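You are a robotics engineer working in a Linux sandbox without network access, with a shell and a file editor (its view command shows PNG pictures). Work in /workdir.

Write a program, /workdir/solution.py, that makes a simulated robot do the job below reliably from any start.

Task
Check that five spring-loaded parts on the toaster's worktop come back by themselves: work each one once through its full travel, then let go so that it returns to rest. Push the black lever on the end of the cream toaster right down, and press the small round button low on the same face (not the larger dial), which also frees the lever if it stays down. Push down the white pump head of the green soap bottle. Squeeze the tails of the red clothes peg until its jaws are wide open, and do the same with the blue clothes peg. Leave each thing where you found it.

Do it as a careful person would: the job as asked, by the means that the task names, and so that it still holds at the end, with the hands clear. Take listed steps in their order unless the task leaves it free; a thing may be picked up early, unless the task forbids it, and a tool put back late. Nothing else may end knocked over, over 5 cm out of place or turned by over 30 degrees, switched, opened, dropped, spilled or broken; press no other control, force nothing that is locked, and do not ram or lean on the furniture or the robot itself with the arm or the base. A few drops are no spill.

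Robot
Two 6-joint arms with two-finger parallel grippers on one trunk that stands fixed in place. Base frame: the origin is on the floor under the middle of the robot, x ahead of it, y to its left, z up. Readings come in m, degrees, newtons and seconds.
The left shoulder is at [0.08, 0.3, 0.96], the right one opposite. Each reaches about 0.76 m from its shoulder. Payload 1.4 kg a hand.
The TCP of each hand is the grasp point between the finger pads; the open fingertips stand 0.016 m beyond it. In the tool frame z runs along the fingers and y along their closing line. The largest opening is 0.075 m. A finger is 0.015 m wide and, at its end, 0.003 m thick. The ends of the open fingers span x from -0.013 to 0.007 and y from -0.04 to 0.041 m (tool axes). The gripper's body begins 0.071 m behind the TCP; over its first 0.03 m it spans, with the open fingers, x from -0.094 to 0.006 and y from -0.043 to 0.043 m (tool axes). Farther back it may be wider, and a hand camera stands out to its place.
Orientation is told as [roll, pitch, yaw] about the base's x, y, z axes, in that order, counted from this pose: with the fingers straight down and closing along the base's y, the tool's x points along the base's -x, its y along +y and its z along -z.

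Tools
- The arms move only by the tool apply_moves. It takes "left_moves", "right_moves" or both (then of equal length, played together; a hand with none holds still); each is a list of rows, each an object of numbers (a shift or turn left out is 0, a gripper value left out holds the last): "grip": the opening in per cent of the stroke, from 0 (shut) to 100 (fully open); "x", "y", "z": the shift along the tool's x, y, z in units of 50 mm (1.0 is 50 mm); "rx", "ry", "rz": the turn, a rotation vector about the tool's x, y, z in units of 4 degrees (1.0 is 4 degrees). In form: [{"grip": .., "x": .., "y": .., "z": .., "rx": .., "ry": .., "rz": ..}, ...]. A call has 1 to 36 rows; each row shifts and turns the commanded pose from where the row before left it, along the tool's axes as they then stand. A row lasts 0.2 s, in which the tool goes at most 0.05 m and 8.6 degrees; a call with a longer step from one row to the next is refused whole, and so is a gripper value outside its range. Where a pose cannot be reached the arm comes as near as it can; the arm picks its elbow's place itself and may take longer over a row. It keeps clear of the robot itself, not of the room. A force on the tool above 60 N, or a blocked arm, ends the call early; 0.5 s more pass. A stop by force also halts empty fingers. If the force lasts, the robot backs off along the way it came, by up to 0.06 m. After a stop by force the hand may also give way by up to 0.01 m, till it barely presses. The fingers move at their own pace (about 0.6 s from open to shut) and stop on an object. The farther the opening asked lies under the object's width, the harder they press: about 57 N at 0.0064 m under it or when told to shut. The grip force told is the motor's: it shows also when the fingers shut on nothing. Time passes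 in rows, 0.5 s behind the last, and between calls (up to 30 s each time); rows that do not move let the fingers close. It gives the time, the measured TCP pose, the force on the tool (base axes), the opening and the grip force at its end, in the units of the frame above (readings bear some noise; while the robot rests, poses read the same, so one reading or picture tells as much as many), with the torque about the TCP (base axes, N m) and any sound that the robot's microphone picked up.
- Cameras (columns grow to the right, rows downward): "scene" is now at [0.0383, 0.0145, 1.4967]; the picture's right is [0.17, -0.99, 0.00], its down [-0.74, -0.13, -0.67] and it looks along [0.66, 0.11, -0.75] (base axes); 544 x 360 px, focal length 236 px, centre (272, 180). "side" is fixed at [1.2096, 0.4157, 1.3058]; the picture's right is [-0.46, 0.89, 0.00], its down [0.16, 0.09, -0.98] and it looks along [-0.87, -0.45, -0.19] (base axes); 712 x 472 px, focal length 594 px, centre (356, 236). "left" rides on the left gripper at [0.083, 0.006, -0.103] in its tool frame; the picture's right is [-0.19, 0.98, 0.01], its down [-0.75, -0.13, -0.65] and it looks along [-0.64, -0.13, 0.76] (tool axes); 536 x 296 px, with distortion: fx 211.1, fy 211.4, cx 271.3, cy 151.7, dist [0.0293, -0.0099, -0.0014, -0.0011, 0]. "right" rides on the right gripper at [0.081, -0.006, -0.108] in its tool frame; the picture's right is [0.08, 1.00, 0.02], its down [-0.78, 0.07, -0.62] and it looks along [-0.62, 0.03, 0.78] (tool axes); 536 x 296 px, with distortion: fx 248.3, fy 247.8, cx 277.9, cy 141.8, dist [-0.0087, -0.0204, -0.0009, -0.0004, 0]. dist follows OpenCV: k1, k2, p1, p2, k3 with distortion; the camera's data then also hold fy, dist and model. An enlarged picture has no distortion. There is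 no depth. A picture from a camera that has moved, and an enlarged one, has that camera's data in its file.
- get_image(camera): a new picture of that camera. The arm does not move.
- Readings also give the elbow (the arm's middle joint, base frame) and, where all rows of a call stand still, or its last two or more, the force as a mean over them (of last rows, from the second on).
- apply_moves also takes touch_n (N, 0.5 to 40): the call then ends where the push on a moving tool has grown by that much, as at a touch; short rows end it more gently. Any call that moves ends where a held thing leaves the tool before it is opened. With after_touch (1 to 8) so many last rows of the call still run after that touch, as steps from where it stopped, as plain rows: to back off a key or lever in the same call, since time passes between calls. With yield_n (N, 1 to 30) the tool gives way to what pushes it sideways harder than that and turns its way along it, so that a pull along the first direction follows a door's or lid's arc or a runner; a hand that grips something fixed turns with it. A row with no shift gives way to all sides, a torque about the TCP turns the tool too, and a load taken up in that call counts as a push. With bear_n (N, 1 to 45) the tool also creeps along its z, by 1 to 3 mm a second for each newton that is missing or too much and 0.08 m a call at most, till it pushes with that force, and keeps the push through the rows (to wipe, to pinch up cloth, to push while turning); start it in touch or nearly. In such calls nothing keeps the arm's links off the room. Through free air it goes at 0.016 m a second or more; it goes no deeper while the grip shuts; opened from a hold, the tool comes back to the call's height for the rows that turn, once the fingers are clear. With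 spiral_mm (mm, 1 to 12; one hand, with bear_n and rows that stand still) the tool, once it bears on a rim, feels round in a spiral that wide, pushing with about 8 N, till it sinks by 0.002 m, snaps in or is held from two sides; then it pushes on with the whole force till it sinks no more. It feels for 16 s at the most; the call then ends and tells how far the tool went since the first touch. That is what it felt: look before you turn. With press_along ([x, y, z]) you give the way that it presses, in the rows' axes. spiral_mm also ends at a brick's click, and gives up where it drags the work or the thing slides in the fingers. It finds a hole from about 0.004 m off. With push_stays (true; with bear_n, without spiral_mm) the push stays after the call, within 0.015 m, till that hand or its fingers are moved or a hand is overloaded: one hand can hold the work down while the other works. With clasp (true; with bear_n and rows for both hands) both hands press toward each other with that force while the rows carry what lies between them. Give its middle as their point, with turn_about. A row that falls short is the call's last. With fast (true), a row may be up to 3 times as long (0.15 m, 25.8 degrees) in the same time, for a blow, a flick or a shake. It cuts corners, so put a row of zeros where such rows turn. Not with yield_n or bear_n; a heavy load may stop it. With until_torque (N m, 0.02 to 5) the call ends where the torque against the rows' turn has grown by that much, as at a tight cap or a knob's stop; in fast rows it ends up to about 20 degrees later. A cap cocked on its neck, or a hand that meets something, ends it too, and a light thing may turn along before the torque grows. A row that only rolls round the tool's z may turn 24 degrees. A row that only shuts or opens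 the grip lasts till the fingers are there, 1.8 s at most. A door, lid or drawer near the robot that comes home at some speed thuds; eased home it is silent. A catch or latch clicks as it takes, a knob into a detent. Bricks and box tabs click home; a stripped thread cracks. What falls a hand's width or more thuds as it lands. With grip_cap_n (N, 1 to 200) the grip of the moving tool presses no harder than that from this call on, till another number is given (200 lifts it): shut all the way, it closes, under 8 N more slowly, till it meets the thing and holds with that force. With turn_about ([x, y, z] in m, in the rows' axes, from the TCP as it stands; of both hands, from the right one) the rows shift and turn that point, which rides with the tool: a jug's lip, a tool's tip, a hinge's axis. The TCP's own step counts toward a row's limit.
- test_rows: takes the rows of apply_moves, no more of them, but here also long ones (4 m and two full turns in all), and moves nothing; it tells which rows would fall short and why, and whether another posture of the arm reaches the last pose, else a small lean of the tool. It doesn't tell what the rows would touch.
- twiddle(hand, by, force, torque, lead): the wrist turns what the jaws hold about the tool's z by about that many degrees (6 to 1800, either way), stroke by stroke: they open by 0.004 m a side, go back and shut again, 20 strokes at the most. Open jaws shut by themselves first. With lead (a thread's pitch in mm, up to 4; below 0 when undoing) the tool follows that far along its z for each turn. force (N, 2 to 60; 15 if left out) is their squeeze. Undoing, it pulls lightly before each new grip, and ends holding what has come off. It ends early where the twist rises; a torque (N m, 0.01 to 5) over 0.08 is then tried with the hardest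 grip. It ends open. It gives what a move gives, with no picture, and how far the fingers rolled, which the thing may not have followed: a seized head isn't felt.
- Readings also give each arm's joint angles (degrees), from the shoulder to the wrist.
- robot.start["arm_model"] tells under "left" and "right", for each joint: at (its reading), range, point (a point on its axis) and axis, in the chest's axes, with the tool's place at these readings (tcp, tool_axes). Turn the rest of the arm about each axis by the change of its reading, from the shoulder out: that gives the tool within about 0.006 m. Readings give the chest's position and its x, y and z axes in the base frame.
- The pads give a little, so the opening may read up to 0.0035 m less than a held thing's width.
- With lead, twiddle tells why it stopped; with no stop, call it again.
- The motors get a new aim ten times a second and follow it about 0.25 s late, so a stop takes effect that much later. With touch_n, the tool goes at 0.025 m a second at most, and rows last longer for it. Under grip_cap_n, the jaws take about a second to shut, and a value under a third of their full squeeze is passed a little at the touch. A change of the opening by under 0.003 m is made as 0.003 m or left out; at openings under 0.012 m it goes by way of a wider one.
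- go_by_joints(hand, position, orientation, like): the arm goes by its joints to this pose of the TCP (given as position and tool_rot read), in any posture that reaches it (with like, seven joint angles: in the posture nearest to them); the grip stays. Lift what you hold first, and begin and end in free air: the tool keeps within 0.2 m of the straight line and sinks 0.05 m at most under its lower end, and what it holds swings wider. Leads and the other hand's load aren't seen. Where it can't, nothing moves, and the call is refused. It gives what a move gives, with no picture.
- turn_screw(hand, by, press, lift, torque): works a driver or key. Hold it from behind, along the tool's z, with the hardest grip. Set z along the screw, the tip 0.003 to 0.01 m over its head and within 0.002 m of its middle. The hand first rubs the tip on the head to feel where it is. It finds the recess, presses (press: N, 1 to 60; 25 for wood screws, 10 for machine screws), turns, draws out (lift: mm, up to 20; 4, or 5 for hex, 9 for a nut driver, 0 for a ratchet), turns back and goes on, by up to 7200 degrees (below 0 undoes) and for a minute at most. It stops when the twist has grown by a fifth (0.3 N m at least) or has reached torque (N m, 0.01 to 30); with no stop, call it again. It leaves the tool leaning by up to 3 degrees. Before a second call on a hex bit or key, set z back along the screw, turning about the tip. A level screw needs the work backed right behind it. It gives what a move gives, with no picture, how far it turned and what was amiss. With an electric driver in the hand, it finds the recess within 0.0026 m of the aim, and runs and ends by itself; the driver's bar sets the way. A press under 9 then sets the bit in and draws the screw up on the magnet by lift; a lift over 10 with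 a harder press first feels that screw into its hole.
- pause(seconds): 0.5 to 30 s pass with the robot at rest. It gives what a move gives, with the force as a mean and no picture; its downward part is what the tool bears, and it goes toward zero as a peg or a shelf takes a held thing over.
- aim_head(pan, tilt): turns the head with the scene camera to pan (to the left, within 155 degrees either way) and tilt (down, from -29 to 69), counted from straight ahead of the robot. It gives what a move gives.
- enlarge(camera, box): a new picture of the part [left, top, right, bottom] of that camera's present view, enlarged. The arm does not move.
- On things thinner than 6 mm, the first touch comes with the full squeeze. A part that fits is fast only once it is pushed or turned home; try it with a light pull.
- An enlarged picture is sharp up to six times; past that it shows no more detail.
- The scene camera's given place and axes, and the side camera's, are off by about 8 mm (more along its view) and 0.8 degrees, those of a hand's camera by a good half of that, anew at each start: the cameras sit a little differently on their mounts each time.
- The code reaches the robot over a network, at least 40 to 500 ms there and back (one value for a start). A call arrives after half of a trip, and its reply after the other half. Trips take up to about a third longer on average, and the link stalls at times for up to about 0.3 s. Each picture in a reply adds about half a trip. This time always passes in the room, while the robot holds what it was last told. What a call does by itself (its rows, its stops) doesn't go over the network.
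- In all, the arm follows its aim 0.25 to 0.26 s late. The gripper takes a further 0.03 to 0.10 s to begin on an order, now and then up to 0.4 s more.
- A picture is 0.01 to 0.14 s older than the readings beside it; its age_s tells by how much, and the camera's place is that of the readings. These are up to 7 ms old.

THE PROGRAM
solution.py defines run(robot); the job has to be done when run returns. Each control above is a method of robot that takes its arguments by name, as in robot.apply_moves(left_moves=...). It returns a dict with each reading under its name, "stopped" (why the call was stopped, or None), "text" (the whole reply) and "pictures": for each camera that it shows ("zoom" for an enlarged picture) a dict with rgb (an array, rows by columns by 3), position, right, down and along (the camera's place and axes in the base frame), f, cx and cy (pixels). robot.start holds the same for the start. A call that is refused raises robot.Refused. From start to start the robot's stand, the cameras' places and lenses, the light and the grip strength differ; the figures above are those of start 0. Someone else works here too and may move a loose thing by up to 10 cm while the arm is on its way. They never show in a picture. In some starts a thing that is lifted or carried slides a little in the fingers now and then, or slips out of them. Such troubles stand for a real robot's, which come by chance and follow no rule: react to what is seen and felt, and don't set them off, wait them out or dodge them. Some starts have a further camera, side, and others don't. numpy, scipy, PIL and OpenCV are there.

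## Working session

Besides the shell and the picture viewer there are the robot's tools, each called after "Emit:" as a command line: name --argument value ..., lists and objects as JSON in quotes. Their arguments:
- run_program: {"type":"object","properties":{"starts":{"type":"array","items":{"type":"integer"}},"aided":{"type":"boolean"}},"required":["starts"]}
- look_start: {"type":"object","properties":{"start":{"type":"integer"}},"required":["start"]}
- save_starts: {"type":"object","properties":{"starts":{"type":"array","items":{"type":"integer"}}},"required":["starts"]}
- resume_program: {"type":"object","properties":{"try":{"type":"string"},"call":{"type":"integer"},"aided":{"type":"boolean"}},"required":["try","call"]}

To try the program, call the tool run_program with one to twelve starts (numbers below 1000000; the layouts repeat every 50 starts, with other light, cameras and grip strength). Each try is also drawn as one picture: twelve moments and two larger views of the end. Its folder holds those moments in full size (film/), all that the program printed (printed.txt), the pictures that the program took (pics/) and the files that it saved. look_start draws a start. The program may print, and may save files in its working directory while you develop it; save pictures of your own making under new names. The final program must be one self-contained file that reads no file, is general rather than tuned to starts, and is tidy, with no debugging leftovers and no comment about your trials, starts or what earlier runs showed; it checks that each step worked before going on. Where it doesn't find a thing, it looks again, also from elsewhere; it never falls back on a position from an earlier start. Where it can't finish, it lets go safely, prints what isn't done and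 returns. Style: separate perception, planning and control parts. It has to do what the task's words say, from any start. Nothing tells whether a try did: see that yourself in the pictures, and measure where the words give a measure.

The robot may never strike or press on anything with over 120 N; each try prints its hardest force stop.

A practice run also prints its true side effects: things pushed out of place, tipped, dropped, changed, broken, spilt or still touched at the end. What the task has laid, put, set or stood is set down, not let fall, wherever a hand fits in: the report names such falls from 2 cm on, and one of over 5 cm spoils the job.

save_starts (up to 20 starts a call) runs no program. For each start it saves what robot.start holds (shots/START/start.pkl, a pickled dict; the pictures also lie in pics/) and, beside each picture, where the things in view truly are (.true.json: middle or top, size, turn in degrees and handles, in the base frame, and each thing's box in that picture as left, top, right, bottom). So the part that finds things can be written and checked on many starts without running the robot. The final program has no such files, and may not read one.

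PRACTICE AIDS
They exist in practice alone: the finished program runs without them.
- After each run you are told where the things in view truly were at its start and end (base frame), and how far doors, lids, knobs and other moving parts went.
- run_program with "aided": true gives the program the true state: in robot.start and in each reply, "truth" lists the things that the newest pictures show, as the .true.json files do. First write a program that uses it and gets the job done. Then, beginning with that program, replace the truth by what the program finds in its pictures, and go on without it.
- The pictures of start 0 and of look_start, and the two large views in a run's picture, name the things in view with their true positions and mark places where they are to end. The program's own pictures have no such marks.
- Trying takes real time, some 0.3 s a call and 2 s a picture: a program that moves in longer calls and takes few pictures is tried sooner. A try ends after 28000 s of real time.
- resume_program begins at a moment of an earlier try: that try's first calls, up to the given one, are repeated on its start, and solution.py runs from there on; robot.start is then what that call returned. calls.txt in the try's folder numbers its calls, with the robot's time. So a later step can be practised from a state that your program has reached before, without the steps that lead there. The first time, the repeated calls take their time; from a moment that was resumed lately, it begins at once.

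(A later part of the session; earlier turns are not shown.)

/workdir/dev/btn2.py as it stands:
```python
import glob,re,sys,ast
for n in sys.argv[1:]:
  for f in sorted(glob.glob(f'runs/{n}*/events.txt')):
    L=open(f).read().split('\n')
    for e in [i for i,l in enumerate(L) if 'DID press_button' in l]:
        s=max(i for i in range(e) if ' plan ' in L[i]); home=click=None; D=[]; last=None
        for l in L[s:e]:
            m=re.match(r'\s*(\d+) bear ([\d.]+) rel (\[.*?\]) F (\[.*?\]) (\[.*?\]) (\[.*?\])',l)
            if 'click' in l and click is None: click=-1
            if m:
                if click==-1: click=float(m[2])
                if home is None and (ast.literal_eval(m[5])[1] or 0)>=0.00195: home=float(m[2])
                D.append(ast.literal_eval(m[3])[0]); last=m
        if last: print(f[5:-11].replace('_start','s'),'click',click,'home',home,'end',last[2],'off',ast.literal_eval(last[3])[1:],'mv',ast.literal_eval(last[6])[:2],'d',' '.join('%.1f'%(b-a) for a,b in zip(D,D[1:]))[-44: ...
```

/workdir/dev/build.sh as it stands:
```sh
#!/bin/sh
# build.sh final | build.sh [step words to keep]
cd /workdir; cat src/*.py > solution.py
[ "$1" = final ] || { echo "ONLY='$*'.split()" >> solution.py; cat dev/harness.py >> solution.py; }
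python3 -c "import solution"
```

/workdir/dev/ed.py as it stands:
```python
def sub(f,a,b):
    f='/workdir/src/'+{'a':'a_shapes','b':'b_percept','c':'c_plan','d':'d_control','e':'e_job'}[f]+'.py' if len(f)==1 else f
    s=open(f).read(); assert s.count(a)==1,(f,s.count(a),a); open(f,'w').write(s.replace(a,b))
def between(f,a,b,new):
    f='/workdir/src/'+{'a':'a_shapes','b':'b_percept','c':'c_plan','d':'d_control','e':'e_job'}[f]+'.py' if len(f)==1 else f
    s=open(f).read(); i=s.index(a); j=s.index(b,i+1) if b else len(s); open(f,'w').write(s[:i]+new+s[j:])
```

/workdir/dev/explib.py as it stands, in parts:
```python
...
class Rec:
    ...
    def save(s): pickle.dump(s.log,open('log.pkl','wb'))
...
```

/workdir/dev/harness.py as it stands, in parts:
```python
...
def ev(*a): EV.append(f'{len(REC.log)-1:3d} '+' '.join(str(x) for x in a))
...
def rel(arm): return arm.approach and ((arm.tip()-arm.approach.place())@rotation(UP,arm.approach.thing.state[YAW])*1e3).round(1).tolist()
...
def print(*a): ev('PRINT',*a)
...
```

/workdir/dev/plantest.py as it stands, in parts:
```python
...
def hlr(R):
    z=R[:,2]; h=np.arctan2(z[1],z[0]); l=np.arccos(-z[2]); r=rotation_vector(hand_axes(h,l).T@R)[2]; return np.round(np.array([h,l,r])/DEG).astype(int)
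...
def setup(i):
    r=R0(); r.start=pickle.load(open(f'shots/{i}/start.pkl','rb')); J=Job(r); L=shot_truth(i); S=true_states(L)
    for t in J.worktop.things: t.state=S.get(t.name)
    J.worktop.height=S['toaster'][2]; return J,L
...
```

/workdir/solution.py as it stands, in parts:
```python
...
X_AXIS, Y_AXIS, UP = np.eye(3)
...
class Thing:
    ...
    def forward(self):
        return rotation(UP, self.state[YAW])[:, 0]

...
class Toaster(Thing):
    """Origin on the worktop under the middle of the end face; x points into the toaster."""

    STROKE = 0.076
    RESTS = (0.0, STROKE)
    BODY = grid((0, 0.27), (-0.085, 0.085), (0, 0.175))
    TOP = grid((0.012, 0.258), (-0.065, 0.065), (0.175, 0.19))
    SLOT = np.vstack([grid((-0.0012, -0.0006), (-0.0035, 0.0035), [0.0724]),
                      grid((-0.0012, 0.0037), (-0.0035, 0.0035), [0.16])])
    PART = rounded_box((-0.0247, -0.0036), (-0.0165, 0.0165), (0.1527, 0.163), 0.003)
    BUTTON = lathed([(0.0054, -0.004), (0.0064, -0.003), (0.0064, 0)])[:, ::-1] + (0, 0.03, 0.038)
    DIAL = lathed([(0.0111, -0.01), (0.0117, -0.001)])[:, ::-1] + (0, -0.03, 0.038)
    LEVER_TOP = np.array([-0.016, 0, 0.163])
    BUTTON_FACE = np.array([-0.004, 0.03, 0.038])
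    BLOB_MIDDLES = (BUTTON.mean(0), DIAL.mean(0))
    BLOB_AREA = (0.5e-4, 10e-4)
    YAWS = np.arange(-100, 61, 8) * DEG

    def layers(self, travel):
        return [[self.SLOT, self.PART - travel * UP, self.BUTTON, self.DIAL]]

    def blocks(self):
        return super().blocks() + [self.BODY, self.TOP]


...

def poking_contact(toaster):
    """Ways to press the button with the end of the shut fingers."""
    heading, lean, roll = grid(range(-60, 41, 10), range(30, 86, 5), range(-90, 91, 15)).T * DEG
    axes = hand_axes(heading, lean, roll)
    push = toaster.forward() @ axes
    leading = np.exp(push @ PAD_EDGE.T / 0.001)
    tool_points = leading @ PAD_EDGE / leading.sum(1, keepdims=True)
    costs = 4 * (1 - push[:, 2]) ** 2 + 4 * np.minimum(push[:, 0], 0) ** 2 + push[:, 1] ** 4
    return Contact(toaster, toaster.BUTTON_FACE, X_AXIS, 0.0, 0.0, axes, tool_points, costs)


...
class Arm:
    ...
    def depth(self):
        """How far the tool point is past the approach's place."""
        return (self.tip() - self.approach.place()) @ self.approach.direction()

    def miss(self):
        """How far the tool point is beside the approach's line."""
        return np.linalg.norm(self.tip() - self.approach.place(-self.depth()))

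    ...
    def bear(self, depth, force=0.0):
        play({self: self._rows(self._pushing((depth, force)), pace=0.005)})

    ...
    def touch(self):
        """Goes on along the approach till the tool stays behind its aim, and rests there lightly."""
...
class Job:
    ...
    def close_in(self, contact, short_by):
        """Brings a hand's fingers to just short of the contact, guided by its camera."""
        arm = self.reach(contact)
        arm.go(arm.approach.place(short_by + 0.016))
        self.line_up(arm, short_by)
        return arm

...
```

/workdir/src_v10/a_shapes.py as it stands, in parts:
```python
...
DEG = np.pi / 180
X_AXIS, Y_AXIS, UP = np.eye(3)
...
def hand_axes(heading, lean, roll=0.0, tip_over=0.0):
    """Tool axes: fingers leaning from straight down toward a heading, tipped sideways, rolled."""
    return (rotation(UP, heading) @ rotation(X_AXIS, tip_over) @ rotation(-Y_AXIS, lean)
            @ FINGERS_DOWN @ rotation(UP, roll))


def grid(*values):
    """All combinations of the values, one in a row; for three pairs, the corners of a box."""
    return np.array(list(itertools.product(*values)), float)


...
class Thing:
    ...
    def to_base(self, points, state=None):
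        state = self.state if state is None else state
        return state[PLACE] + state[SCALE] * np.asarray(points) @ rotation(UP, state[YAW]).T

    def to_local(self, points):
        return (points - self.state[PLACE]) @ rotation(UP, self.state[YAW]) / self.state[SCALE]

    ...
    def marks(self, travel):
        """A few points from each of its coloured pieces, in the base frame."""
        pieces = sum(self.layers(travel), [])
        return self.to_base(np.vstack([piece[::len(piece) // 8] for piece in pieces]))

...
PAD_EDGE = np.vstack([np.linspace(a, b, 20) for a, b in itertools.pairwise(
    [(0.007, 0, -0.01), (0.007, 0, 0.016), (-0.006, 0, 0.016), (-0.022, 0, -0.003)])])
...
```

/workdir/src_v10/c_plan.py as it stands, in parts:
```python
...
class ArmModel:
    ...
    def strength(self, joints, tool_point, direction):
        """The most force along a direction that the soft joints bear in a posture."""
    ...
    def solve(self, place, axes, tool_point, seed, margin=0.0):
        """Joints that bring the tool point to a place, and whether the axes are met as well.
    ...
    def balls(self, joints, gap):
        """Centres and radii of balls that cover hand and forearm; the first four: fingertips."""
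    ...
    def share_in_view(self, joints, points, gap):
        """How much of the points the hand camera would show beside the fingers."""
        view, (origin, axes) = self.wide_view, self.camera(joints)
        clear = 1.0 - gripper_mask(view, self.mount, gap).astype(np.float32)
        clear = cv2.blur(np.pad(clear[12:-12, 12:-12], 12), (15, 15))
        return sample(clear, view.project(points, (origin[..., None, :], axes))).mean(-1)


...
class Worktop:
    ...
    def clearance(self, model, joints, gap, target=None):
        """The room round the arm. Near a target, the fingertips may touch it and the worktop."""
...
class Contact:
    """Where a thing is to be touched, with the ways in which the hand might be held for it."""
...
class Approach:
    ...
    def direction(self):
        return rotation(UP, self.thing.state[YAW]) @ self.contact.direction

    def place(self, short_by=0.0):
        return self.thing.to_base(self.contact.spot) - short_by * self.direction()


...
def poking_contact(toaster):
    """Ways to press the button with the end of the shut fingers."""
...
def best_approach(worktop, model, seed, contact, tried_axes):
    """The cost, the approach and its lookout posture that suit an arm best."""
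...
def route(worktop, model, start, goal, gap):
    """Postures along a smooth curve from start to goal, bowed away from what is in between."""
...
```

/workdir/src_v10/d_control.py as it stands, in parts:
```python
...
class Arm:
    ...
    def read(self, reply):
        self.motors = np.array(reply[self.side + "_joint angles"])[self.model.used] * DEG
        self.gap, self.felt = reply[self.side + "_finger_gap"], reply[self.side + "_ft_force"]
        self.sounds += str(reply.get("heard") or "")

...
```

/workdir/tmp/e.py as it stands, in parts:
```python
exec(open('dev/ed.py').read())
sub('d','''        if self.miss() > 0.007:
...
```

```bash
cd /workdir && grep -n -i -E "TOP_SPOT|steady|hold_down|brace" src_v*/*.py dev/*.py | cut -c1-220; python3 dev/btn2.py 02 03 04 05 2>/dev/null | awk '{print $1,$3,$5,$7}' | sort -t s -k2 -n | awk '{printf "%s(%s/%s/%s) ",$1,$2,$3,$4}'
```

```text
src_v5/a_shapes.py:148:    BUTTON_FACE, TOP_SPOT = np.array([(-0.004, 0.03, 0.038), (0.03, -0.01, 0.19)])
src_v5/c_plan.py:202:def steadying_contact(toaster):
src_v5/c_plan.py:206:    return Contact(toaster, toaster.TOP_SPOT, -UP, 0.0, 0.0, axes,
src_v5/e_job.py:121:    def hold_down(self, toaster):
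src_v5/e_job.py:122:        arm = self.reach(leaning_contact(toaster, toaster.TOP_SPOT, toaster.TOP, 0.001))
src_v5/e_job.py:132:        holder = self.hold_down(toaster) if self.setbacks < 3 else None
src_v6/a_shapes.py:148:    BUTTON_FACE, TOP_SPOT = np.array([(-0.004, 0.03, 0.038), (0.03, -0.01, 0.19)])
dev/plantest.py:14:    C={'l':leaning_contact(T,T.SPOTS[0],T.PART,T.STROKE),'h':leaning_contact(T,T.TOP_SPOT,T.TOP,0.001),'b':poking_contact(T),'p':leaning_contact(B,B.SPOTS[0],B.PART,B.STROKE)}|{k:pinching_contact(p) fo
023s0(0.0/3.0/11.5) 023s0(0.0/None/5.5) 023s0(3.0/3.0/9.0) 023s0(3.0/None/3.0) 043s0(1.5/3.0/6.0) 030s1(4.5/7.5/12.0) 030s2(3.0/4.5/9.0) 023s3(None/None/11.5) 023s3(None/None/13.0) 023s3(None/None/6.0) 023s3(None/None/9.0) 023s3(None/None/9.0) 035s3(12.0/21.0/22.5) 035s3(13.5/None/18.0) 035s3(None/None/10.5) 042s3(15.0/None/19.5) 042s3(None/None/6.0) 042s3(None/None/6.0) 042s3(None/None/6.0) 044s3(13.5/None/18.0) 044s3(None/None/6.0) 044s3(None/None/6.0) 044s3(None/None/6.0) 045s3(13.5/None/18.0) 046s3(13.5/None/21.0) 030s4(3.0/4.5/9.0) 030s5(6.0/9.0/13.5) 030s6(3.0/3.0/9.0) 030s7(4.5/7.5/12.0) 035s8(1.5/1.5/6.0) 035s9(1.5/3.0/3.0) 035s9(1.5/3.0/6.0) 035s10(3.0/6.0/9.0) 035s11(3.0/4.5/9.0) 035s12(9.0/13.5/18.0) 042s12(None/None/4.5) 042s12(None/None/6.0) 042s12(None/None/6.0) 042s12(None/None/7.5) 044s12(9.0/15.0/18.0) 044s12(9.0/15.0/18.0) 044s12(9.0/None/12.0) 045s12(7.5/13.5/18.0) 046s12(9.0/13.5/21.0) 046s12(9.0/13.5/21.0) 046s12(9.0/13.5/21.0) 046s12(9.0/13.5/21.0) 023s13(0.0/3.0/8.5) 023s13(3.0/3.0/8.5) 023s13(3.0/3.0/9.0) 043s13(3.0/3.0/7.5) 035s14(3.0/4.5/9.0) 035s15(1.5/3.0/6.0) 043s16(1.5/3.0/6.0) 043s17(4.5/9.0/9.0) 043s18(1.5/1.5/6.0) 045s18(1.5/3.0/18.0) 046s18(0.0/3.0/21.0) 043s19(1.5/1.5/6.0) 045s19(1.5/3.0/18.0) 046s19(3.0/3.0/21.0) 051s50(6.0/9.0/12.0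) 043s51(3.0/4.5/7.5) 043s53(4.5/6.0/9.0) 051s54(3.0/4.5/6.0) 051s54(3.0/6.0/7.5) 051s57(1.5/1.5/6.0) 051s60(3.0/4.5/7.5) 
```

```bash
cd /workdir && cat tmp/mont.py; python3 - <<'E'
import sys; sys.path.insert(0,'tmp')
from PIL import Image
ims=[Image.open(f'runs/065_start34/{p}').convert('RGB') for p in ('film/06_102s.png','pics/014_zoom.png','pics/000_side.png','pics/087_zoom.png')]
W=Image.new('RGB',(1400,940))
for i,im in enumerate(ims):
    im.thumbnail((700,470)); W.paste(im,(700*(i%2),470*(i//2)))
W.save('tmp/m34.png')
E
```

```text
import sys
from PIL import Image, ImageDraw
def mont(files,out,cols=3,scale=1.0,labels=None):
    ims=[Image.open(f).convert('RGB') if isinstance(f,str) else Image.fromarray(f) for f in files]
    if scale!=1: ims=[i.resize((int(i.width*scale),int(i.height*scale)),Image.LANCZOS) for i in ims]
    w=max(i.width for i in ims);h=max(i.height for i in ims)
    rows=(len(ims)+cols-1)//cols
    M=Image.new('RGB',(w*cols,h*rows))
    d=ImageDraw.Draw(M)
    for k,i in enumerate(ims):
        M.paste(i,(k%cols*w,k//cols*h))
        lab=labels[k] if labels else (files[k].split('/')[-1] if isinstance(files[k],str) else str(k))
        d.text((k%cols*w+3,k//cols*h+2),lab,fill=(255,255,0),stroke_width=1,stroke_fill=(0,0,0))
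    M.save(out)
if __name__=='__main__':
    mont(sys.argv[4:],sys.argv[1],int(sys.argv[2]),float(sys.argv[3]))
```

View /workdir/tmp/m34.png

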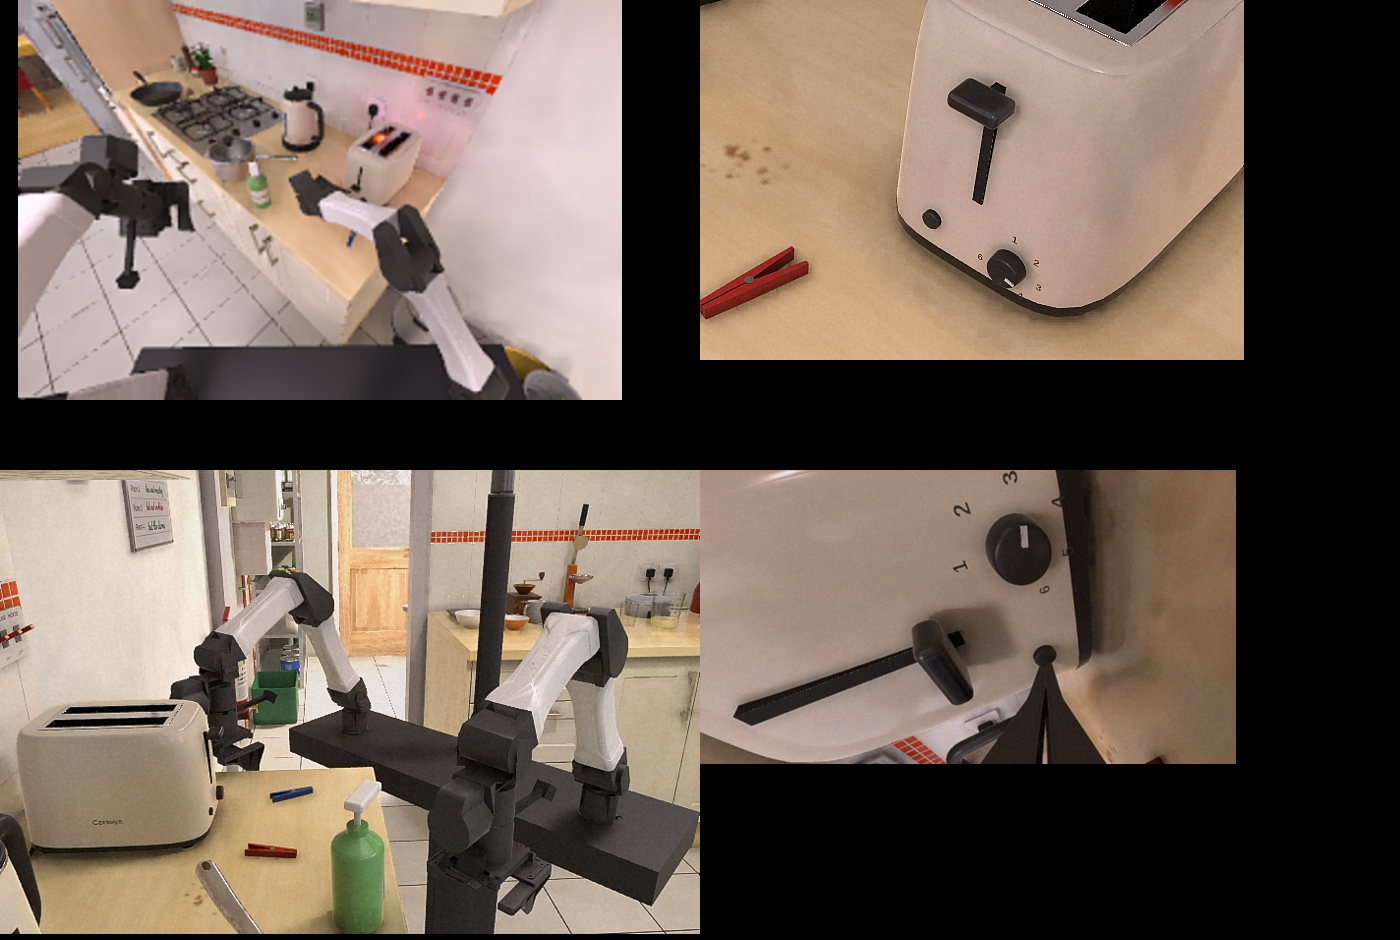

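```bash
cd /workdir && sed -n 200,210p src_v5/c_plan.py; sed -n 118,150p src_v5/e_job.py; ls runs | tr '\n' ' ' | cut -c1-1500
```

```text
def steadying_contact(toaster):
    """Ways to lay the fingertips on the toaster's top, as far from its edge as the arm reaches."""
    heading, lean, roll, short = grid(range(-80, 41, 4), range(62, 91, 4), (-90, 90), (0, 1, 2)).T
    axes = hand_axes(heading * DEG, lean * DEG, roll * DEG)
    return Contact(toaster, toaster.TOP_SPOT, -UP, 0.0, 0.0, axes,
                   np.outer(0.015 + 0.006 * short, UP), short + ((lean - 74) / 16) ** 2)


def pinching_contact(peg):
                    return True
        return False

    def hold_down(self, toaster):
        arm = self.reach(leaning_contact(toaster, toaster.TOP_SPOT, toaster.TOP, 0.001))
        arm.go(arm.approach.place(0.015))
        arm.touch()
        return arm

    def press_button(self, toaster):
        """Presses the button while the other hand, if it can, keeps the toaster from sliding.

        The button clicks early in its travel; twice the force of the click takes it home.
        """
        holder = self.hold_down(toaster) if self.setbacks < 3 else None
        arm = self.close_in(poking_contact(toaster), 0.006)
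        arm.sounds, enough, borne = "", np.inf, 0
        arm.bear(0.001)
        while borne < enough + 4 and (holder.lean_harder(3) if holder else borne < toaster.SAFE_PUSH):
            arm.bear(arm.depth() + 0.002, borne + 3 + borne // 9)
            if max(arm.miss(), arm.depth() - arm.force * arm.MOST_GIVE / 4) > 0.007 + arm.force * arm.MOST_GIVE / 5:
                break
            borne = arm.force
            if "click" in arm.sounds:
                enough = min(enough, 2 * borne)
        if borne < enough:
            raise Setback("the button did not go home")

    def squeeze(self, peg):
        """Shuts the fingers on the tails; their opening, and a thud, tell that the tails have met."""
        arm = self.close_in(pinching_contact(peg), 0.014)
        arm.touch()
        arm.grip(peg.TAIL_WIDTH, rows=4)
002_start0 003_start0 004_start0 006_start4 007_start4 008_start0 008_start11 008_start12 008_start2 008_start3 008_start5 008_start6 008_start7 008_start8 008_start9 009_start5 009_start9 010_start9 011_start9 012_start5 012_start9 013_start9 014_start5 015_start0 015_start2 015_start3 015_start6 015_start7 015_start8 016_start8 017_start8 018_start0 019_start0 019_start10 019_start13 019_start7 020_start0 021_start1 021_start11 021_start13 022_start2 022_start3 023_start0 023_start13 023_start3 024_start3 025_start3 026_start1 026_start11 026_start113 026_start13 026_start51 026_start60 026_start61 026_start63 027_start113 027_start163 027_start51 027_start63 028_start101 028_start113 028_start213 028_start5 028_start8 029_start101 029_start5 030_start1 030_start2 030_start4 030_start5 030_start6 030_start7 031_start3 032_start3 033_start3 034_start3 035_start10 035_start11 035_start12 035_start14 035_start15 035_start3 035_start8 035_start9 036_start5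 036_start55 036_start58 036_start8 037_start2 037_start5 037_start55 037_start58 037_start8 038_start1 038_start10 038_start2 038_start5 038_start58 038_start8 038_start9 039_start0 039_start10 039_start13 039_start16 039_start17 039_start18 039_start19 039_start5 039_start6 039_start7 040_start0 040_start16 040_start4 040_start7 041_start0 041_start3 041_start5 041_start6 041_start7 042_start12 042_start3 043_start0 043_start13 043_start16 043_start17 043_start18 043_start19 043_start51 043_start53 044_start12 044_start3 045
```

```bash
cd /workdir && cat > dev/hold1.py <<'E'
exec(open('/workdir/dev/plantest.py').read().split("if __name__")[0])
for i in range(37):
    J,L=setup(i); W=J.worktop; T=W.toaster; B=W.bottle
    sh={a.side:a.model.points[1] for a in J.arms}
    top=T.to_base([0.03,0.02,0.19]); but=T.to_base(T.BUTTON_FACE)
    print(i,'face',T.state[:3].round(2),int(T.state[3]/DEG),'L-top %.2f L-but %.2f R-top %.2f'%(np.linalg.norm(top-sh['left']),np.linalg.norm(but-sh['left']),np.linalg.norm(top-sh['right'])),'bottle local',T.to_local(B.state[:3])[:2].round(2))
print(J.arms[0].model.points, J.arms[0].model.tcp, J.arms[0].model.low/DEG, J.arms[0].model.high/DEG)
E
python3 dev/hold1.py
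```

```text
0 face [ 0.64 -0.17  0.91] -48 L-top 0.78 L-but 0.73 R-top 0.62 bottle local [-0.21  0.24]
1 face [ 0.65 -0.16  0.91] -51 L-top 0.77 L-but 0.73 R-top 0.63 bottle local [-0.23  0.18]
2 face [ 0.55 -0.16  0.9 ] -50 L-top 0.70 L-but 0.65 R-top 0.54 bottle local [-0.14  0.19]
3 face [ 0.54 -0.18  0.92] -50 L-top 0.72 L-but 0.67 R-top 0.53 bottle local [-0.17  0.15]
4 face [ 0.53 -0.13  0.92] -46 L-top 0.67 L-but 0.62 R-top 0.53 bottle local [-0.13  0.21]
5 face [ 0.64 -0.16  0.92] -51 L-top 0.77 L-but 0.73 R-top 0.62 bottle local [-0.14  0.17]
6 face [ 0.59 -0.18  0.91] -51 L-top 0.75 L-but 0.70 R-top 0.57 bottle local [-0.12  0.23]
7 face [ 0.56 -0.19  0.91] -46 L-top 0.73 L-but 0.68 R-top 0.54 bottle local [-0.14  0.22]
8 face [ 0.62 -0.19  0.9 ] -50 L-top 0.77 L-but 0.73 R-top 0.60 bottle local [-0.2   0.18]
9 face [ 0.6  -0.09  0.91] -40 L-top 0.70 L-but 0.65 R-top 0.61 bottle local [-0.19  0.18]
10 face [ 0.56 -0.03  0.92] -38 L-top 0.64 L-but 0.59 R-top 0.60 bottle local [-0.16  0.18]
11 face [ 0.56 -0.11  0.9 ] -40 L-top 0.67 L-but 0.63 R-top 0.57 bottle local [-0.21  0.15]
12 face [ 0.58 -0.07  0.92] -41 L-top 0.67 L-but 0.62 R-top 0.60 bottle local [-0.15  0.19]
13 face [ 0.57 -0.16  0.91] -47 L-top 0.72 L-but 0.67 R-top 0.56 bottle local [-0.17  0.18]
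14 face [ 0.61 -0.13  0.9 ] -39 L-top 0.72 L-but 0.68 R-top 0.61 bottle local [-0.13  0.17]
15 face [ 0.61 -0.15  0.9 ] -45 L-top 0.74 L-but 0.70 R-top 0.60 bottle local [-0.22  0.21]
16 face [ 0.6  -0.17  0.91] -46 L-top 0.75 L-but 0.70 R-top 0.59 bottle local [-0.23  0.24]
17 face [ 0.53 -0.17  0.91] -50 L-top 0.70 L-but 0.65 R-top 0.52 bottle local [-0.2   0.18]
18 face [ 0.59 -0.15  0.92] -52 L-top 0.73 L-but 0.68 R-top 0.58 bottle local [-0.23  0.22]
19 face [ 0.58 -0.1   0.91] -47 L-top 0.69 L-but 0.64 R-top 0.58 bottle local [-0.2   0.17]
20 face [ 0.52 -0.2   0.92] -52 L-top 0.72 L-but 0.67 R-top 0.51 bottle local [-0.16  0.18]
21 face [ 0.59 -0.12  0.9 ] -49 L-top 0.70 L-but 0.66 R-top 0.58 bottle local [-0.14  0.22]
22 face [ 0.57 -0.13  0.9 ] -48 L-top 0.70 L-but 0.66 R-top 0.57 bottle local [-0.2   0.18]
23 face [ 0.61 -0.14  0.9 ] -40 L-top 0.73 L-but 0.68 R-top 0.60 bottle local [-0.19  0.15]
24 face [ 0.6  -0.22  0.91] -50 L-top 0.78 L-but 0.73 R-top 0.57 bottle local [-0.13  0.17]
25 face [ 0.53 -0.16  0.92] -46 L-top 0.69 L-but 0.64 R-top 0.53 bottle local [-0.2   0.19]
26 face [ 0.58 -0.04  0.91] -41 L-top 0.65 L-but 0.60 R-top 0.60 bottle local [-0.2   0.26]
27 face [ 0.58 -0.19  0.91] -47 L-top 0.74 L-but 0.70 R-top 0.56 bottle local [-0.22  0.18]
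28 face [ 0.59 -0.12  0.92] -41 L-top 0.71 L-but 0.66 R-top 0.59 bottle local [-0.14  0.22]
29 face [ 0.57 -0.11  0.92] -45 L-top 0.69 L-but 0.64 R-top 0.57 bottle local [-0.2   0.16]
30 face [ 0.57 -0.07  0.9 ] -40 L-top 0.66 L-but 0.61 R-top 0.59 bottle local [-0.2   0.17]
31 face [ 0.57 -0.05  0.91] -38 L-top 0.65 L-but 0.60 R-top 0.60 bottle local [-0.23  0.18]
32 face [ 0.57 -0.17  0.9 ] -48 L-top 0.72 L-but 0.68 R-top 0.56 bottle local [-0.21  0.16]
33 face [ 0.58 -0.1   0.91] -39 L-top 0.68 L-but 0.64 R-top 0.59 bottle local [-0.13  0.2 ]
34 face [ 0.58 -0.12  0.9 ] -43 L-top 0.70 L-but 0.65 R-top 0.58 bottle local [-0.22  0.24]
35 face [ 0.6  -0.1   0.91] -42 L-top 0.70 L-but 0.66 R-top 0.61 bottle local [-0.23  0.15]
36 face [ 0.59 -0.11  0.9 ] -43 L-top 0.70 L-but 0.65 R-top 0.59 bottle local [-0.16  0.18]
[[0.06  0.3   0.919]
 [0.08  0.3   0.96 ]
 [0.198 0.301 1.196]
 [0.44  0.302 1.127]
 [0.48  0.302 1.053]
 [0.441 0.302 1.017]] [0.397 0.303 0.886] [-146.  -86.   31.  -86.    4. -116.] [171. 116. 173.  86. 176. 116.]
```

```bash
cd /workdir && cat > dev/hold2.py <<'E'
exec(open('/workdir/dev/plantest.py').read().split("if __name__")[0])
def steadying(toaster):
    heading, lean, roll = grid(range(-80, 41, 8), range(38, 79, 8), range(-90,91,45)).T * DEG
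    axes = hand_axes(heading, lean, roll)
    push = -UP @ axes
    leading = np.exp(push @ PAD_EDGE.T / 0.001)
    tp = leading @ PAD_EDGE / leading.sum(1, keepdims=True)
    return Contact(toaster, np.array([0.035,0,0.19]), -UP, 0.0, 0.0, axes, tp, 0*lean)
def desc(a,cost,ap,q,c,W):
    if not np.isfinite(cost): return 'NONE',None
    qe,_=a.model.solve(ap.place(),ap.axes,ap.tool_point,q)
    try: path=route(W,a.model,a.rest,q,c.gap); pr=int(1e3*W.clearance(a.model,path,c.gap).min())
    except Setback: pr='X'
    sh=a.model.share_in_view(q[None],c.thing.marks(c.thing.state[5]),c.gap)[0]
    return f'{cost:.1f} {hlr(ap.axes)} r{int(1e3*W.clearance(a.model,qe,c.gap,c.thing))}/{pr} S{a.model.strength(qe,ap.tool_point,ap.direction())} v{sh:.1f}',qe
for i in map(int,sys.argv[1:]):
    J,L=setup(i); W=J.worktop; T=W.toaster; l,r=J.arms
    out=[]
    for c1,c2 in((poking_contact(T),steadying(T)),(steadying(T),poking_contact(T))):
        W.busy_arm=None
        d1,qe=desc(r,*best_approach(W,r.model,r.rest,c1,[]),c1,W)
        W.busy_arm=r.model.balls(qe,0)
        d2,_=desc(l,*best_approach(W,l.model,l.rest,c2,[]),c2,W)
        out.append((d1,d2))
    print(i,'A: Lhold',out[0][1],'| B: Rhold',out[1][0],'Lpoke',out[1][1],flush=True)
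E
(OMP_NUM_THREADS=1 python3 dev/hold2.py $(seq 0 18) > tmp/h1.txt &  OMP_NUM_THREADS=1 python3 dev/hold2.py $(seq 19 36) > tmp/h2.txt; wait); cat tmp/h1.txt tmp/h2.txt | tr -s ' '
```

```text
0 A: Lhold NONE | B: Rhold 1.3 [ -8 62 -90] r18/55 S21 v1.0 Lpoke 10.2 [-30 70 -75] r23/51 S48 v1.0
1 A: Lhold NONE | B: Rhold 1.7 [ -8 62 -90] r16/59 S22 v1.0 Lpoke 7.1 [-20 70 -90] r24/54 S48 v1.0
2 A: Lhold 4.6 [-72 70 90] r11/44 S15 v1.0 | B: Rhold 0.4 [ 0 46 -90] r24/55 S24 v1.0 Lpoke 7.1 [-20 70 -75] r28/56 S45 v0.9
3 A: Lhold NONE | B: Rhold 0.4 [-16 54 -90] r23/55 S26 v1.0 Lpoke 8.5 [-20 70 -75] r27/49 S46 v0.9
4 A: Lhold 2.9 [-56 62 90] r16/49 S17 v1.0 | B: Rhold 0.4 [ 8 46 -90] r23/67 S23 v1.0 Lpoke 7.7 [-20 65 -75] r25/49 S41 v1.0
5 A: Lhold NONE | B: Rhold 1.7 [ -8 62 -90] r16/56 S22 v1.0 Lpoke 8.2 [-20 75 -75] r21/55 S48 v0.7
6 A: Lhold NONE | B: Rhold 0.7 [ -8 54 -90] r20/54 S23 v1.0 Lpoke 8.1 [-30 70 -75] r29/59 S48 v1.0
7 A: Lhold NONE | B: Rhold 0.4 [ 8 46 -90] r23/53 S22 v1.0 Lpoke 9.4 [-30 70 -75] r23/66 S48 v1.0
8 A: Lhold NONE | B: Rhold 0.9 [-16 62 -90] r19/56 S23 v1.0 Lpoke 10.4 [-50 70 90] r26/43 S48 v0.8
9 A: Lhold 3.9 [-56 70 90] r12/45 S15 v1.0 | B: Rhold 1.2 [ 0 62 -90] r18/56 S22 v1.0 Lpoke 9.1 [-30 70 -75] r22/46 S48 v0.8
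10 A: Lhold 0.6 [-48 62 90] r21/55 S17 v1.0 | B: Rhold 1.1 [ 0 62 -90] r18/58 S24 v1.0 Lpoke 7.1 [-20 70 -75] r20/55 S48 v0.9
11 A: Lhold 1.3 [-48 70 90] r19/54 S15 v1.0 | B: Rhold 0.5 [ 0 54 -90] r22/57 S23 v1.0 Lpoke 9.5 [-60 65 90] r30/35 S44 v0.8
12 A: Lhold 1.8 [-40 70 90] r17/54 S15 v1.0 | B: Rhold 1.1 [ 0 62 -90] r17/54 S22 v1.0 Lpoke 8.4 [-30 70 -75] r28/49 S48 v0.9
13 A: Lhold NONE | B: Rhold 0.5 [ -8 54 -90] r22/67 S24 v1.0 Lpoke 8.5 [-20 70 -75] r24/59 S47 v1.0
14 A: Lhold 6.0 [-48 78 90] r7/45 S13 v0.9 | B: Rhold 0.9 [ 8 54 -90] r19/60 S20 v1.0 Lpoke 9.3 [-20 70 -75] r29/52 S48 v1.0
15 A: Lhold NONE | B: Rhold 0.9 [ 0 54 -90] r20/60 S21 v1.0 Lpoke 9.6 [-20 70 -75] r26/64 S48 v0.9
16 A: Lhold NONE | B: Rhold 0.8 [ 0 54 -90] r19/55 S21 v1.0 Lpoke 10.5 [-20 70 -75] r25/49 S48 v0.8
17 A: Lhold 2.2 [-64 70 90] r18/54 S15 v1.0 | B: Rhold 0.4 [ 0 46 -90] r24/67 S24 v1.0 Lpoke 8.4 [-40 65 -60] r28/49 S43 v1.0
18 A: Lhold NONE | B: Rhold 0.9 [-16 62 -90] r18/66 S25 v1.0 Lpoke 7.7 [-30 75 -75] r21/51 S48 v0.9
19 A: Lhold 1.4 [-56 70 90] r19/55 S15 v1.0 | B: Rhold 0.8 [ 32 46 -90] r22/55 S20 v1.0 Lpoke 6.7 [-20 65 -75] r30/50 S41 v1.0
20 A: Lhold NONE | B: Rhold 0.4 [ -8 46 -90] r25/54 S26 v1.0 Lpoke 9.3 [-30 70 -75] r28/60 S48 v1.0
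21 A: Lhold 2.1 [-64 70 90] r18/55 S15 v1.0 | B: Rhold 0.7 [ 32 46 -90] r22/60 S20 v1.0 Lpoke 6.4 [-20 65 -60] r24/63 S38 v0.8
22 A: Lhold 2.3 [-64 70 90] r18/53 S15 v1.0 | B: Rhold 0.5 [ 0 46 90] r22/54 S20 v1.0 Lpoke 7.0 [-20 70 -60] r23/47 S42 v0.9
23 A: Lhold NONE | B: Rhold 0.8 [ -8 62 -90] r19/57 S23 v1.0 Lpoke 9.8 [-10 70 -75] r20/49 S45 v1.0
24 A: Lhold NONE | B: Rhold 0.5 [ -8 54 -90] r21/67 S22 v1.0 Lpoke 12.6 [-30 70 -75] r29/59 S48 v0.9
25 A: Lhold 4.6 [-72 70 90] r12/46 S15 v0.8 | B: Rhold 0.4 [ 8 46 -90] r23/67 S23 v1.0 Lpoke 9.2 [-20 70 -75] r22/49 S47 v1.0
26 A: Lhold 0.7 [-48 62 90] r21/54 S17 v1.0 | B: Rhold 1.2 [ 0 62 -90] r17/58 S23 v1.0 Lpoke 6.5 [-60 65 90] r25/54 S43 v1.0
27 A: Lhold NONE | B: Rhold 0.5 [ -8 54 -90] r22/67 S23 v1.0 Lpoke 10.4 [-20 70 -75] r24/49 S48 v1.0
28 A: Lhold NONE | B: Rhold 0.8 [ -8 62 -90] r19/53 S24 v1.0 Lpoke 9.8 [-50 70 90] r21/55 S48 v1.0
29 A: Lhold 3.3 [-56 70 90] r11/56 S15 v1.0 | B: Rhold 0.8 [ 0 54 -90] r20/55 S23 v1.0 Lpoke 7.9 [-20 70 -75] r21/57 S48 v1.0
30 A: Lhold 1.1 [-48 62 90] r21/59 S16 v1.0 | B: Rhold 0.9 [ 8 54 -90] r19/58 S22 v1.0 Lpoke 7.7 [-50 65 90] r26/50 S44 v0.8
31 A: Lhold 0.8 [-48 62 90] r21/66 S17 v1.0 | B: Rhold 0.9 [ 0 62 -90] r18/57 S23 v1.0 Lpoke 7.6 [-60 65 90] r22/43 S43 v1.0
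32 A: Lhold NONE | B: Rhold 0.5 [ -8 54 -90] r22/53 S24 v1.0 Lpoke 8.9 [-20 70 -75] r23/48 S46 v1.0
33 A: Lhold 1.6 [-40 70 90] r17/57 S15 v0.9 | B: Rhold 0.9 [ 8 54 -90] r19/57 S21 v1.0 Lpoke 8.0 [-20 70 -75] r27/52 S48 v0.9
34 A: Lhold 1.9 [-48 70 90] r19/67 S15 v1.0 | B: Rhold 0.6 [ 0 46 90] r22/56 S20 v1.0 Lpoke 8.0 [-20 70 -75] r26/51 S48 v1.0
35 A: Lhold 4.0 [-56 70 90] r12/57 S15 v1.0 | B: Rhold 1.2 [ -8 62 -90] r19/59 S24 v1.0 Lpoke 9.4 [-10 70 -75] r18/47 S44 v0.8
36 A: Lhold 1.7 [-48 70 90] r19/57 S15 v1.0 | B: Rhold 0.8 [ 0 54 -90] r20/59 S23 v1.0 Lpoke 7.6 [-20 70 -75] r27/51 S48 v0.9
```

```bash
cd /workdir && python3 - <<'E'
exec(open('dev/ed.py').read())
sub('a','''    LEVER_TOP = np.array([-0.016, 0, 0.163])
''','''    LEVER_TOP, BODY_TOP = np.array([(-0.016, 0, 0.163), (0.03, 0, 0.19)])
''')
between('c','def poking_contact','def pinching_contact','''def leading_points(pushes):
    """The points of the shut fingers' end that lead in moves along these ways in the tool frame."""
    leading = np.exp(pushes @ PAD_EDGE.T / 0.001)
    return leading @ PAD_EDGE / leading.sum(1, keepdims=True)


def poking_contact(toaster):
    """Ways to press the button with the end of the shut fingers."""
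    heading, lean, roll = grid(range(-60, 41, 10), range(30, 86, 5), range(-90, 91, 15)).T * DEG
    axes = hand_axes(heading, lean, roll)
    push = toaster.forward() @ axes
    costs = 4 * (1 - push[:, 2]) ** 2 + 4 * np.minimum(push[:, 0], 0) ** 2 + push[:, 1] ** 4
    return Contact(toaster, toaster.BUTTON_FACE, X_AXIS, 0.0, 0.0, axes, leading_points(push), costs)


def steadying_contact(toaster):
    """Ways to set the end of the shut fingers on the toaster's top, short of its slots."""
    heading, lean, roll = grid(range(-32, 33, 8), range(42, 79, 4), (-90, 90)).T * DEG
    axes = hand_axes(heading, lean, roll)
    return Contact(toaster, toaster.BODY_TOP, -UP, 0.0, 0.0, axes, leading_points(-UP @ axes),
                   np.zeros(len(axes)))


''')
E
cat > dev/x7.py <<'E'

def _press(self, toaster):
    holder = self.close_in(steadying_contact(toaster), 0.008)
    holder.touch()
    holder.bear(holder.depth(), holder.strength())
    arm = self.close_in(poking_contact(toaster), 0.006)
    arm.sounds, click = "", np.inf
    arm.bear(0.001)
    while arm.force < 36:
        before = arm.depth()
        arm.bear(before + 0.001, arm.force + 2)
        if arm.miss() > 0.011 or arm.depth() - before > 0.004: break
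    ev('DID press_button', rel(holder))
Job.press_button = _press
E
sh dev/build.sh button && cat dev/x7.py >> solution.py
```

```text
(no output)
```

Emit:
run_program --starts '[34,3]' --aided true

```text
start 34: the program ran to its end; ended at 91 s after 58 calls; force stops 0; side effects: none; picture: runs/067_start34/film.png
truly, at the start (base frame, m): toaster lever middle [0.658, -0.193, 1.028], slid to -0.0 (shut 0.0, open 0.076); toaster cancel button middle [0.601, -0.099, 0.94], slid to -0.0 (shut 0.0, open 0.002); washing-up liquid pump head middle [0.572, 0.196, 1.066], slid to -0.0 (shut 0.0, open 0.016); seventh clothes peg jaw middle [0.572, 0.014, 0.907], turned to -0.0 degrees (shut 0.0, open 16.0); ninth clothes peg jaw middle [0.437, -0.099, 0.907], turned to -0.0 degrees (shut 0.0, open 16.0); clothes peg middle [0.442, -0.091, 0.907], turned 67.0 degrees; washing-up liquid pump middle [0.589, 0.202, 0.97], turned -71.0 degrees; toaster browning dial middle [0.557, -0.14, 0.94], turned to 100.0 degrees (shut 0.0, open 250.0); toaster middle [0.68, -0.214, 0.997], turned -133.0 degrees; clothes peg middle [0.581, 0.019, 0.907], turned 34.0 degrees; saucepan middle [0.757, 0.253, 0.951], turned -100.0 degrees; saucepan lid middle [0.773, 0.335, 1.017], turned -100.0 degrees
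truly, at the end (base frame, m): toaster lever middle [0.66, -0.197, 1.028], slid to -0.0 (shut 0.0, open 0.076); toaster cancel button middle [0.605, -0.102, 0.94], slid to -0.0 (shut 0.0, open 0.002); washing-up liquid pump head middle [0.572, 0.196, 1.066], slid to -0.0 (shut 0.0, open 0.016); seventh clothes peg jaw middle [0.572, 0.014, 0.907], turned to -0.0 degrees (shut 0.0, open 16.0); ninth clothes peg jaw middle [0.437, -0.099, 0.907], turned to -0.0 degrees (shut 0.0, open 16.0); washing-up liquid pump middle [0.589, 0.202, 0.97], turned -71.0 degrees; clothes peg middle [0.442, -0.091, 0.907], turned 67.0 degrees; toaster browning dial middle [0.561, -0.142, 0.94], turned to 100.0 degrees (shut 0.0, open 250.0); toaster middle [0.683, -0.218, 0.997], turned -134.0 degrees; hood isolator switch middle [0.715, -0.438, 1.198], turned to 0.0 degrees (shut 0.0, open 50.0); fridge isolator switch middle [0.742, -0.409, 1.198], turned to 0.0 degrees (shut 0.0, open 50.0); clothes peg middle [0.581, 0.019, 0.907], turned 34.0 degrees; saucepan lid middle [0.773, 0.335, 1.017], turned -100.0 degrees; oven isolator switch middle [0.769, -0.38, 1.198], turned to 0.0 degrees (shut 0.0, open 50.0); saucepan middle [0.757, 0.253, 0.951], turned -100.0 degrees
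truly, parts that move: toaster lever slides from 0 (shut) to 76 (open) mm: -0 at the start, -0 to -0 on the way, -0 at the end; toaster cancel button slides from 0 (shut) to 2 (open) mm: -0 at the start, -0 to 0.6 on the way, -0 at the end; washing-up liquid pump head slides from 0 (shut) to 16 (open) mm: -0 at the start, -0 to -0 on the way, -0 at the end; seventh clothes peg jaw turns from 0 (shut) to 16 (open) degrees: -0 at the start, -0 to -0 on the way, -0 at the end; ninth clothes peg jaw turns from 0 (shut) to 16 (open) degrees: -0 at the start, -0 to -0 on the way, -0 at the end; toaster browning dial turns from 0 (shut) to 250 (open) degrees: 100 at the start, 100 to 100 on the way, 100 at the end; hood isolator switch turns from 0 (shut) to 50 (open) degrees: 0 at the start, 0 to 0 on the way, 0 at the end; fridge isolator switch turns from 0 (shut) to 50 (open) degrees: 0 at the start, 0 to 0 on the way, 0 at the end

start 3: the program ran to its end; ended at 97 s after 60 calls; force stops 0; side effects: none; picture: runs/067_start3/film.png
truly, at the start (base frame, m): toaster lever middle [0.611, -0.262, 1.041], slid to -0.0 (shut 0.0, open 0.076); washing-up liquid pump head middle [0.533, 0.039, 1.079], slid to -0.0 (shut 0.0, open 0.016); seventh clothes peg jaw middle [0.447, 0.02, 0.92], turned to -0.0 degrees (shut 0.0, open 16.0); ninth clothes peg jaw middle [0.431, -0.15, 0.92], turned to -0.0 degrees (shut 0.0, open 16.0); toaster browning dial middle [0.517, -0.198, 0.953], turned to 100.0 degrees (shut 0.0, open 250.0); clothes peg middle [0.436, -0.143, 0.92], turned 60.0 degrees; clothes peg middle [0.455, 0.017, 0.92], turned -11.0 degrees; toaster middle [0.631, -0.286, 1.01], turned -140.0 degrees; washing-up liquid pump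 middle [0.549, 0.048, 0.982], turned -61.0 degrees; saucepan middle [0.758, 0.255, 0.964], turned -158.0 degrees; hood isolator switch middle [0.64, -0.512, 1.211], turned to 0.0 degrees (shut 0.0, open 50.0); fridge isolator switch middle [0.671, -0.486, 1.211], turned to 0.0 degrees (shut 0.0, open 50.0)
truly, at the end (base frame, m): toaster lever middle [0.613, -0.265, 1.041], slid to -0.0 (shut 0.0, open 0.076); toaster cancel button middle [0.569, -0.164, 0.953], slid to -0.0 (shut 0.0, open 0.002); washing-up liquid pump head middle [0.533, 0.039, 1.079], slid to -0.0 (shut 0.0, open 0.016); seventh clothes peg jaw middle [0.447, 0.02, 0.92], turned to -0.0 degrees (shut 0.0, open 16.0); ninth clothes peg jaw middle [0.431, -0.15, 0.92], turned to -0.0 degrees (shut 0.0, open 16.0); toaster browning dial middle [0.52, -0.2, 0.953], turned to 100.0 degrees (shut 0.0, open 250.0); clothes peg middle [0.436, -0.143, 0.92], turned 60.0 degrees; toaster middle [0.633, -0.289, 1.01], turned -140.0 degrees; hood isolator switch middle [0.64, -0.512, 1.211], turned to 0.0 degrees (shut 0.0, open 50.0); fridge isolator switch middle [0.671, -0.486, 1.211], turned to 0.0 degrees (shut 0.0, open 50.0); washing-up liquid pump middle [0.549, 0.048, 0.982], turned -61.0 degrees; clothes peg middle [0.455, 0.017, 0.92], turned -11.0 degrees; oven isolator switch middle [0.701, -0.46, 1.211], turned to 0.0 degrees (shut 0.0, open 50.0); dishwasher isolator switch middle [0.732, -0.434, 1.211], turned to 0.0 degrees (shut 0.0, open 50.0)
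truly, parts that move: toaster lever slides from 0 (shut) to 76 (open) mm: -0 at the start, -0 to -0 on the way, -0 at the end; washing-up liquid pump head slides from 0 (shut) to 16 (open) mm: -0 at the start, -0 to -0 on the way, -0 at the end; seventh clothes peg jaw turns from 0 (shut) to 16 (open) degrees: -0 at the start, -0 to -0 on the way, -0 at the end; ninth clothes peg jaw turns from 0 (shut) to 16 (open) degrees: -0 at the start, -0 to -0 on the way, -0 at the end; toaster browning dial turns from 0 (shut) to 250 (open) degrees: 100 at the start, 100 to 100 on the way, 100 at the end; hood isolator switch turns from 0 (shut) to 50 (open) degrees: 0 at the start, 0 to 0 on the way, 0 at the end; fridge isolator switch turns from 0 (shut) to 50 (open) degrees: 0 at the start, 0 to 0 on the way, 0 at the end; oven isolator switch turns from 0 (shut) to 50 (open) degrees: 0 at the start, 0 to 0 on the way, 0 at the end
```

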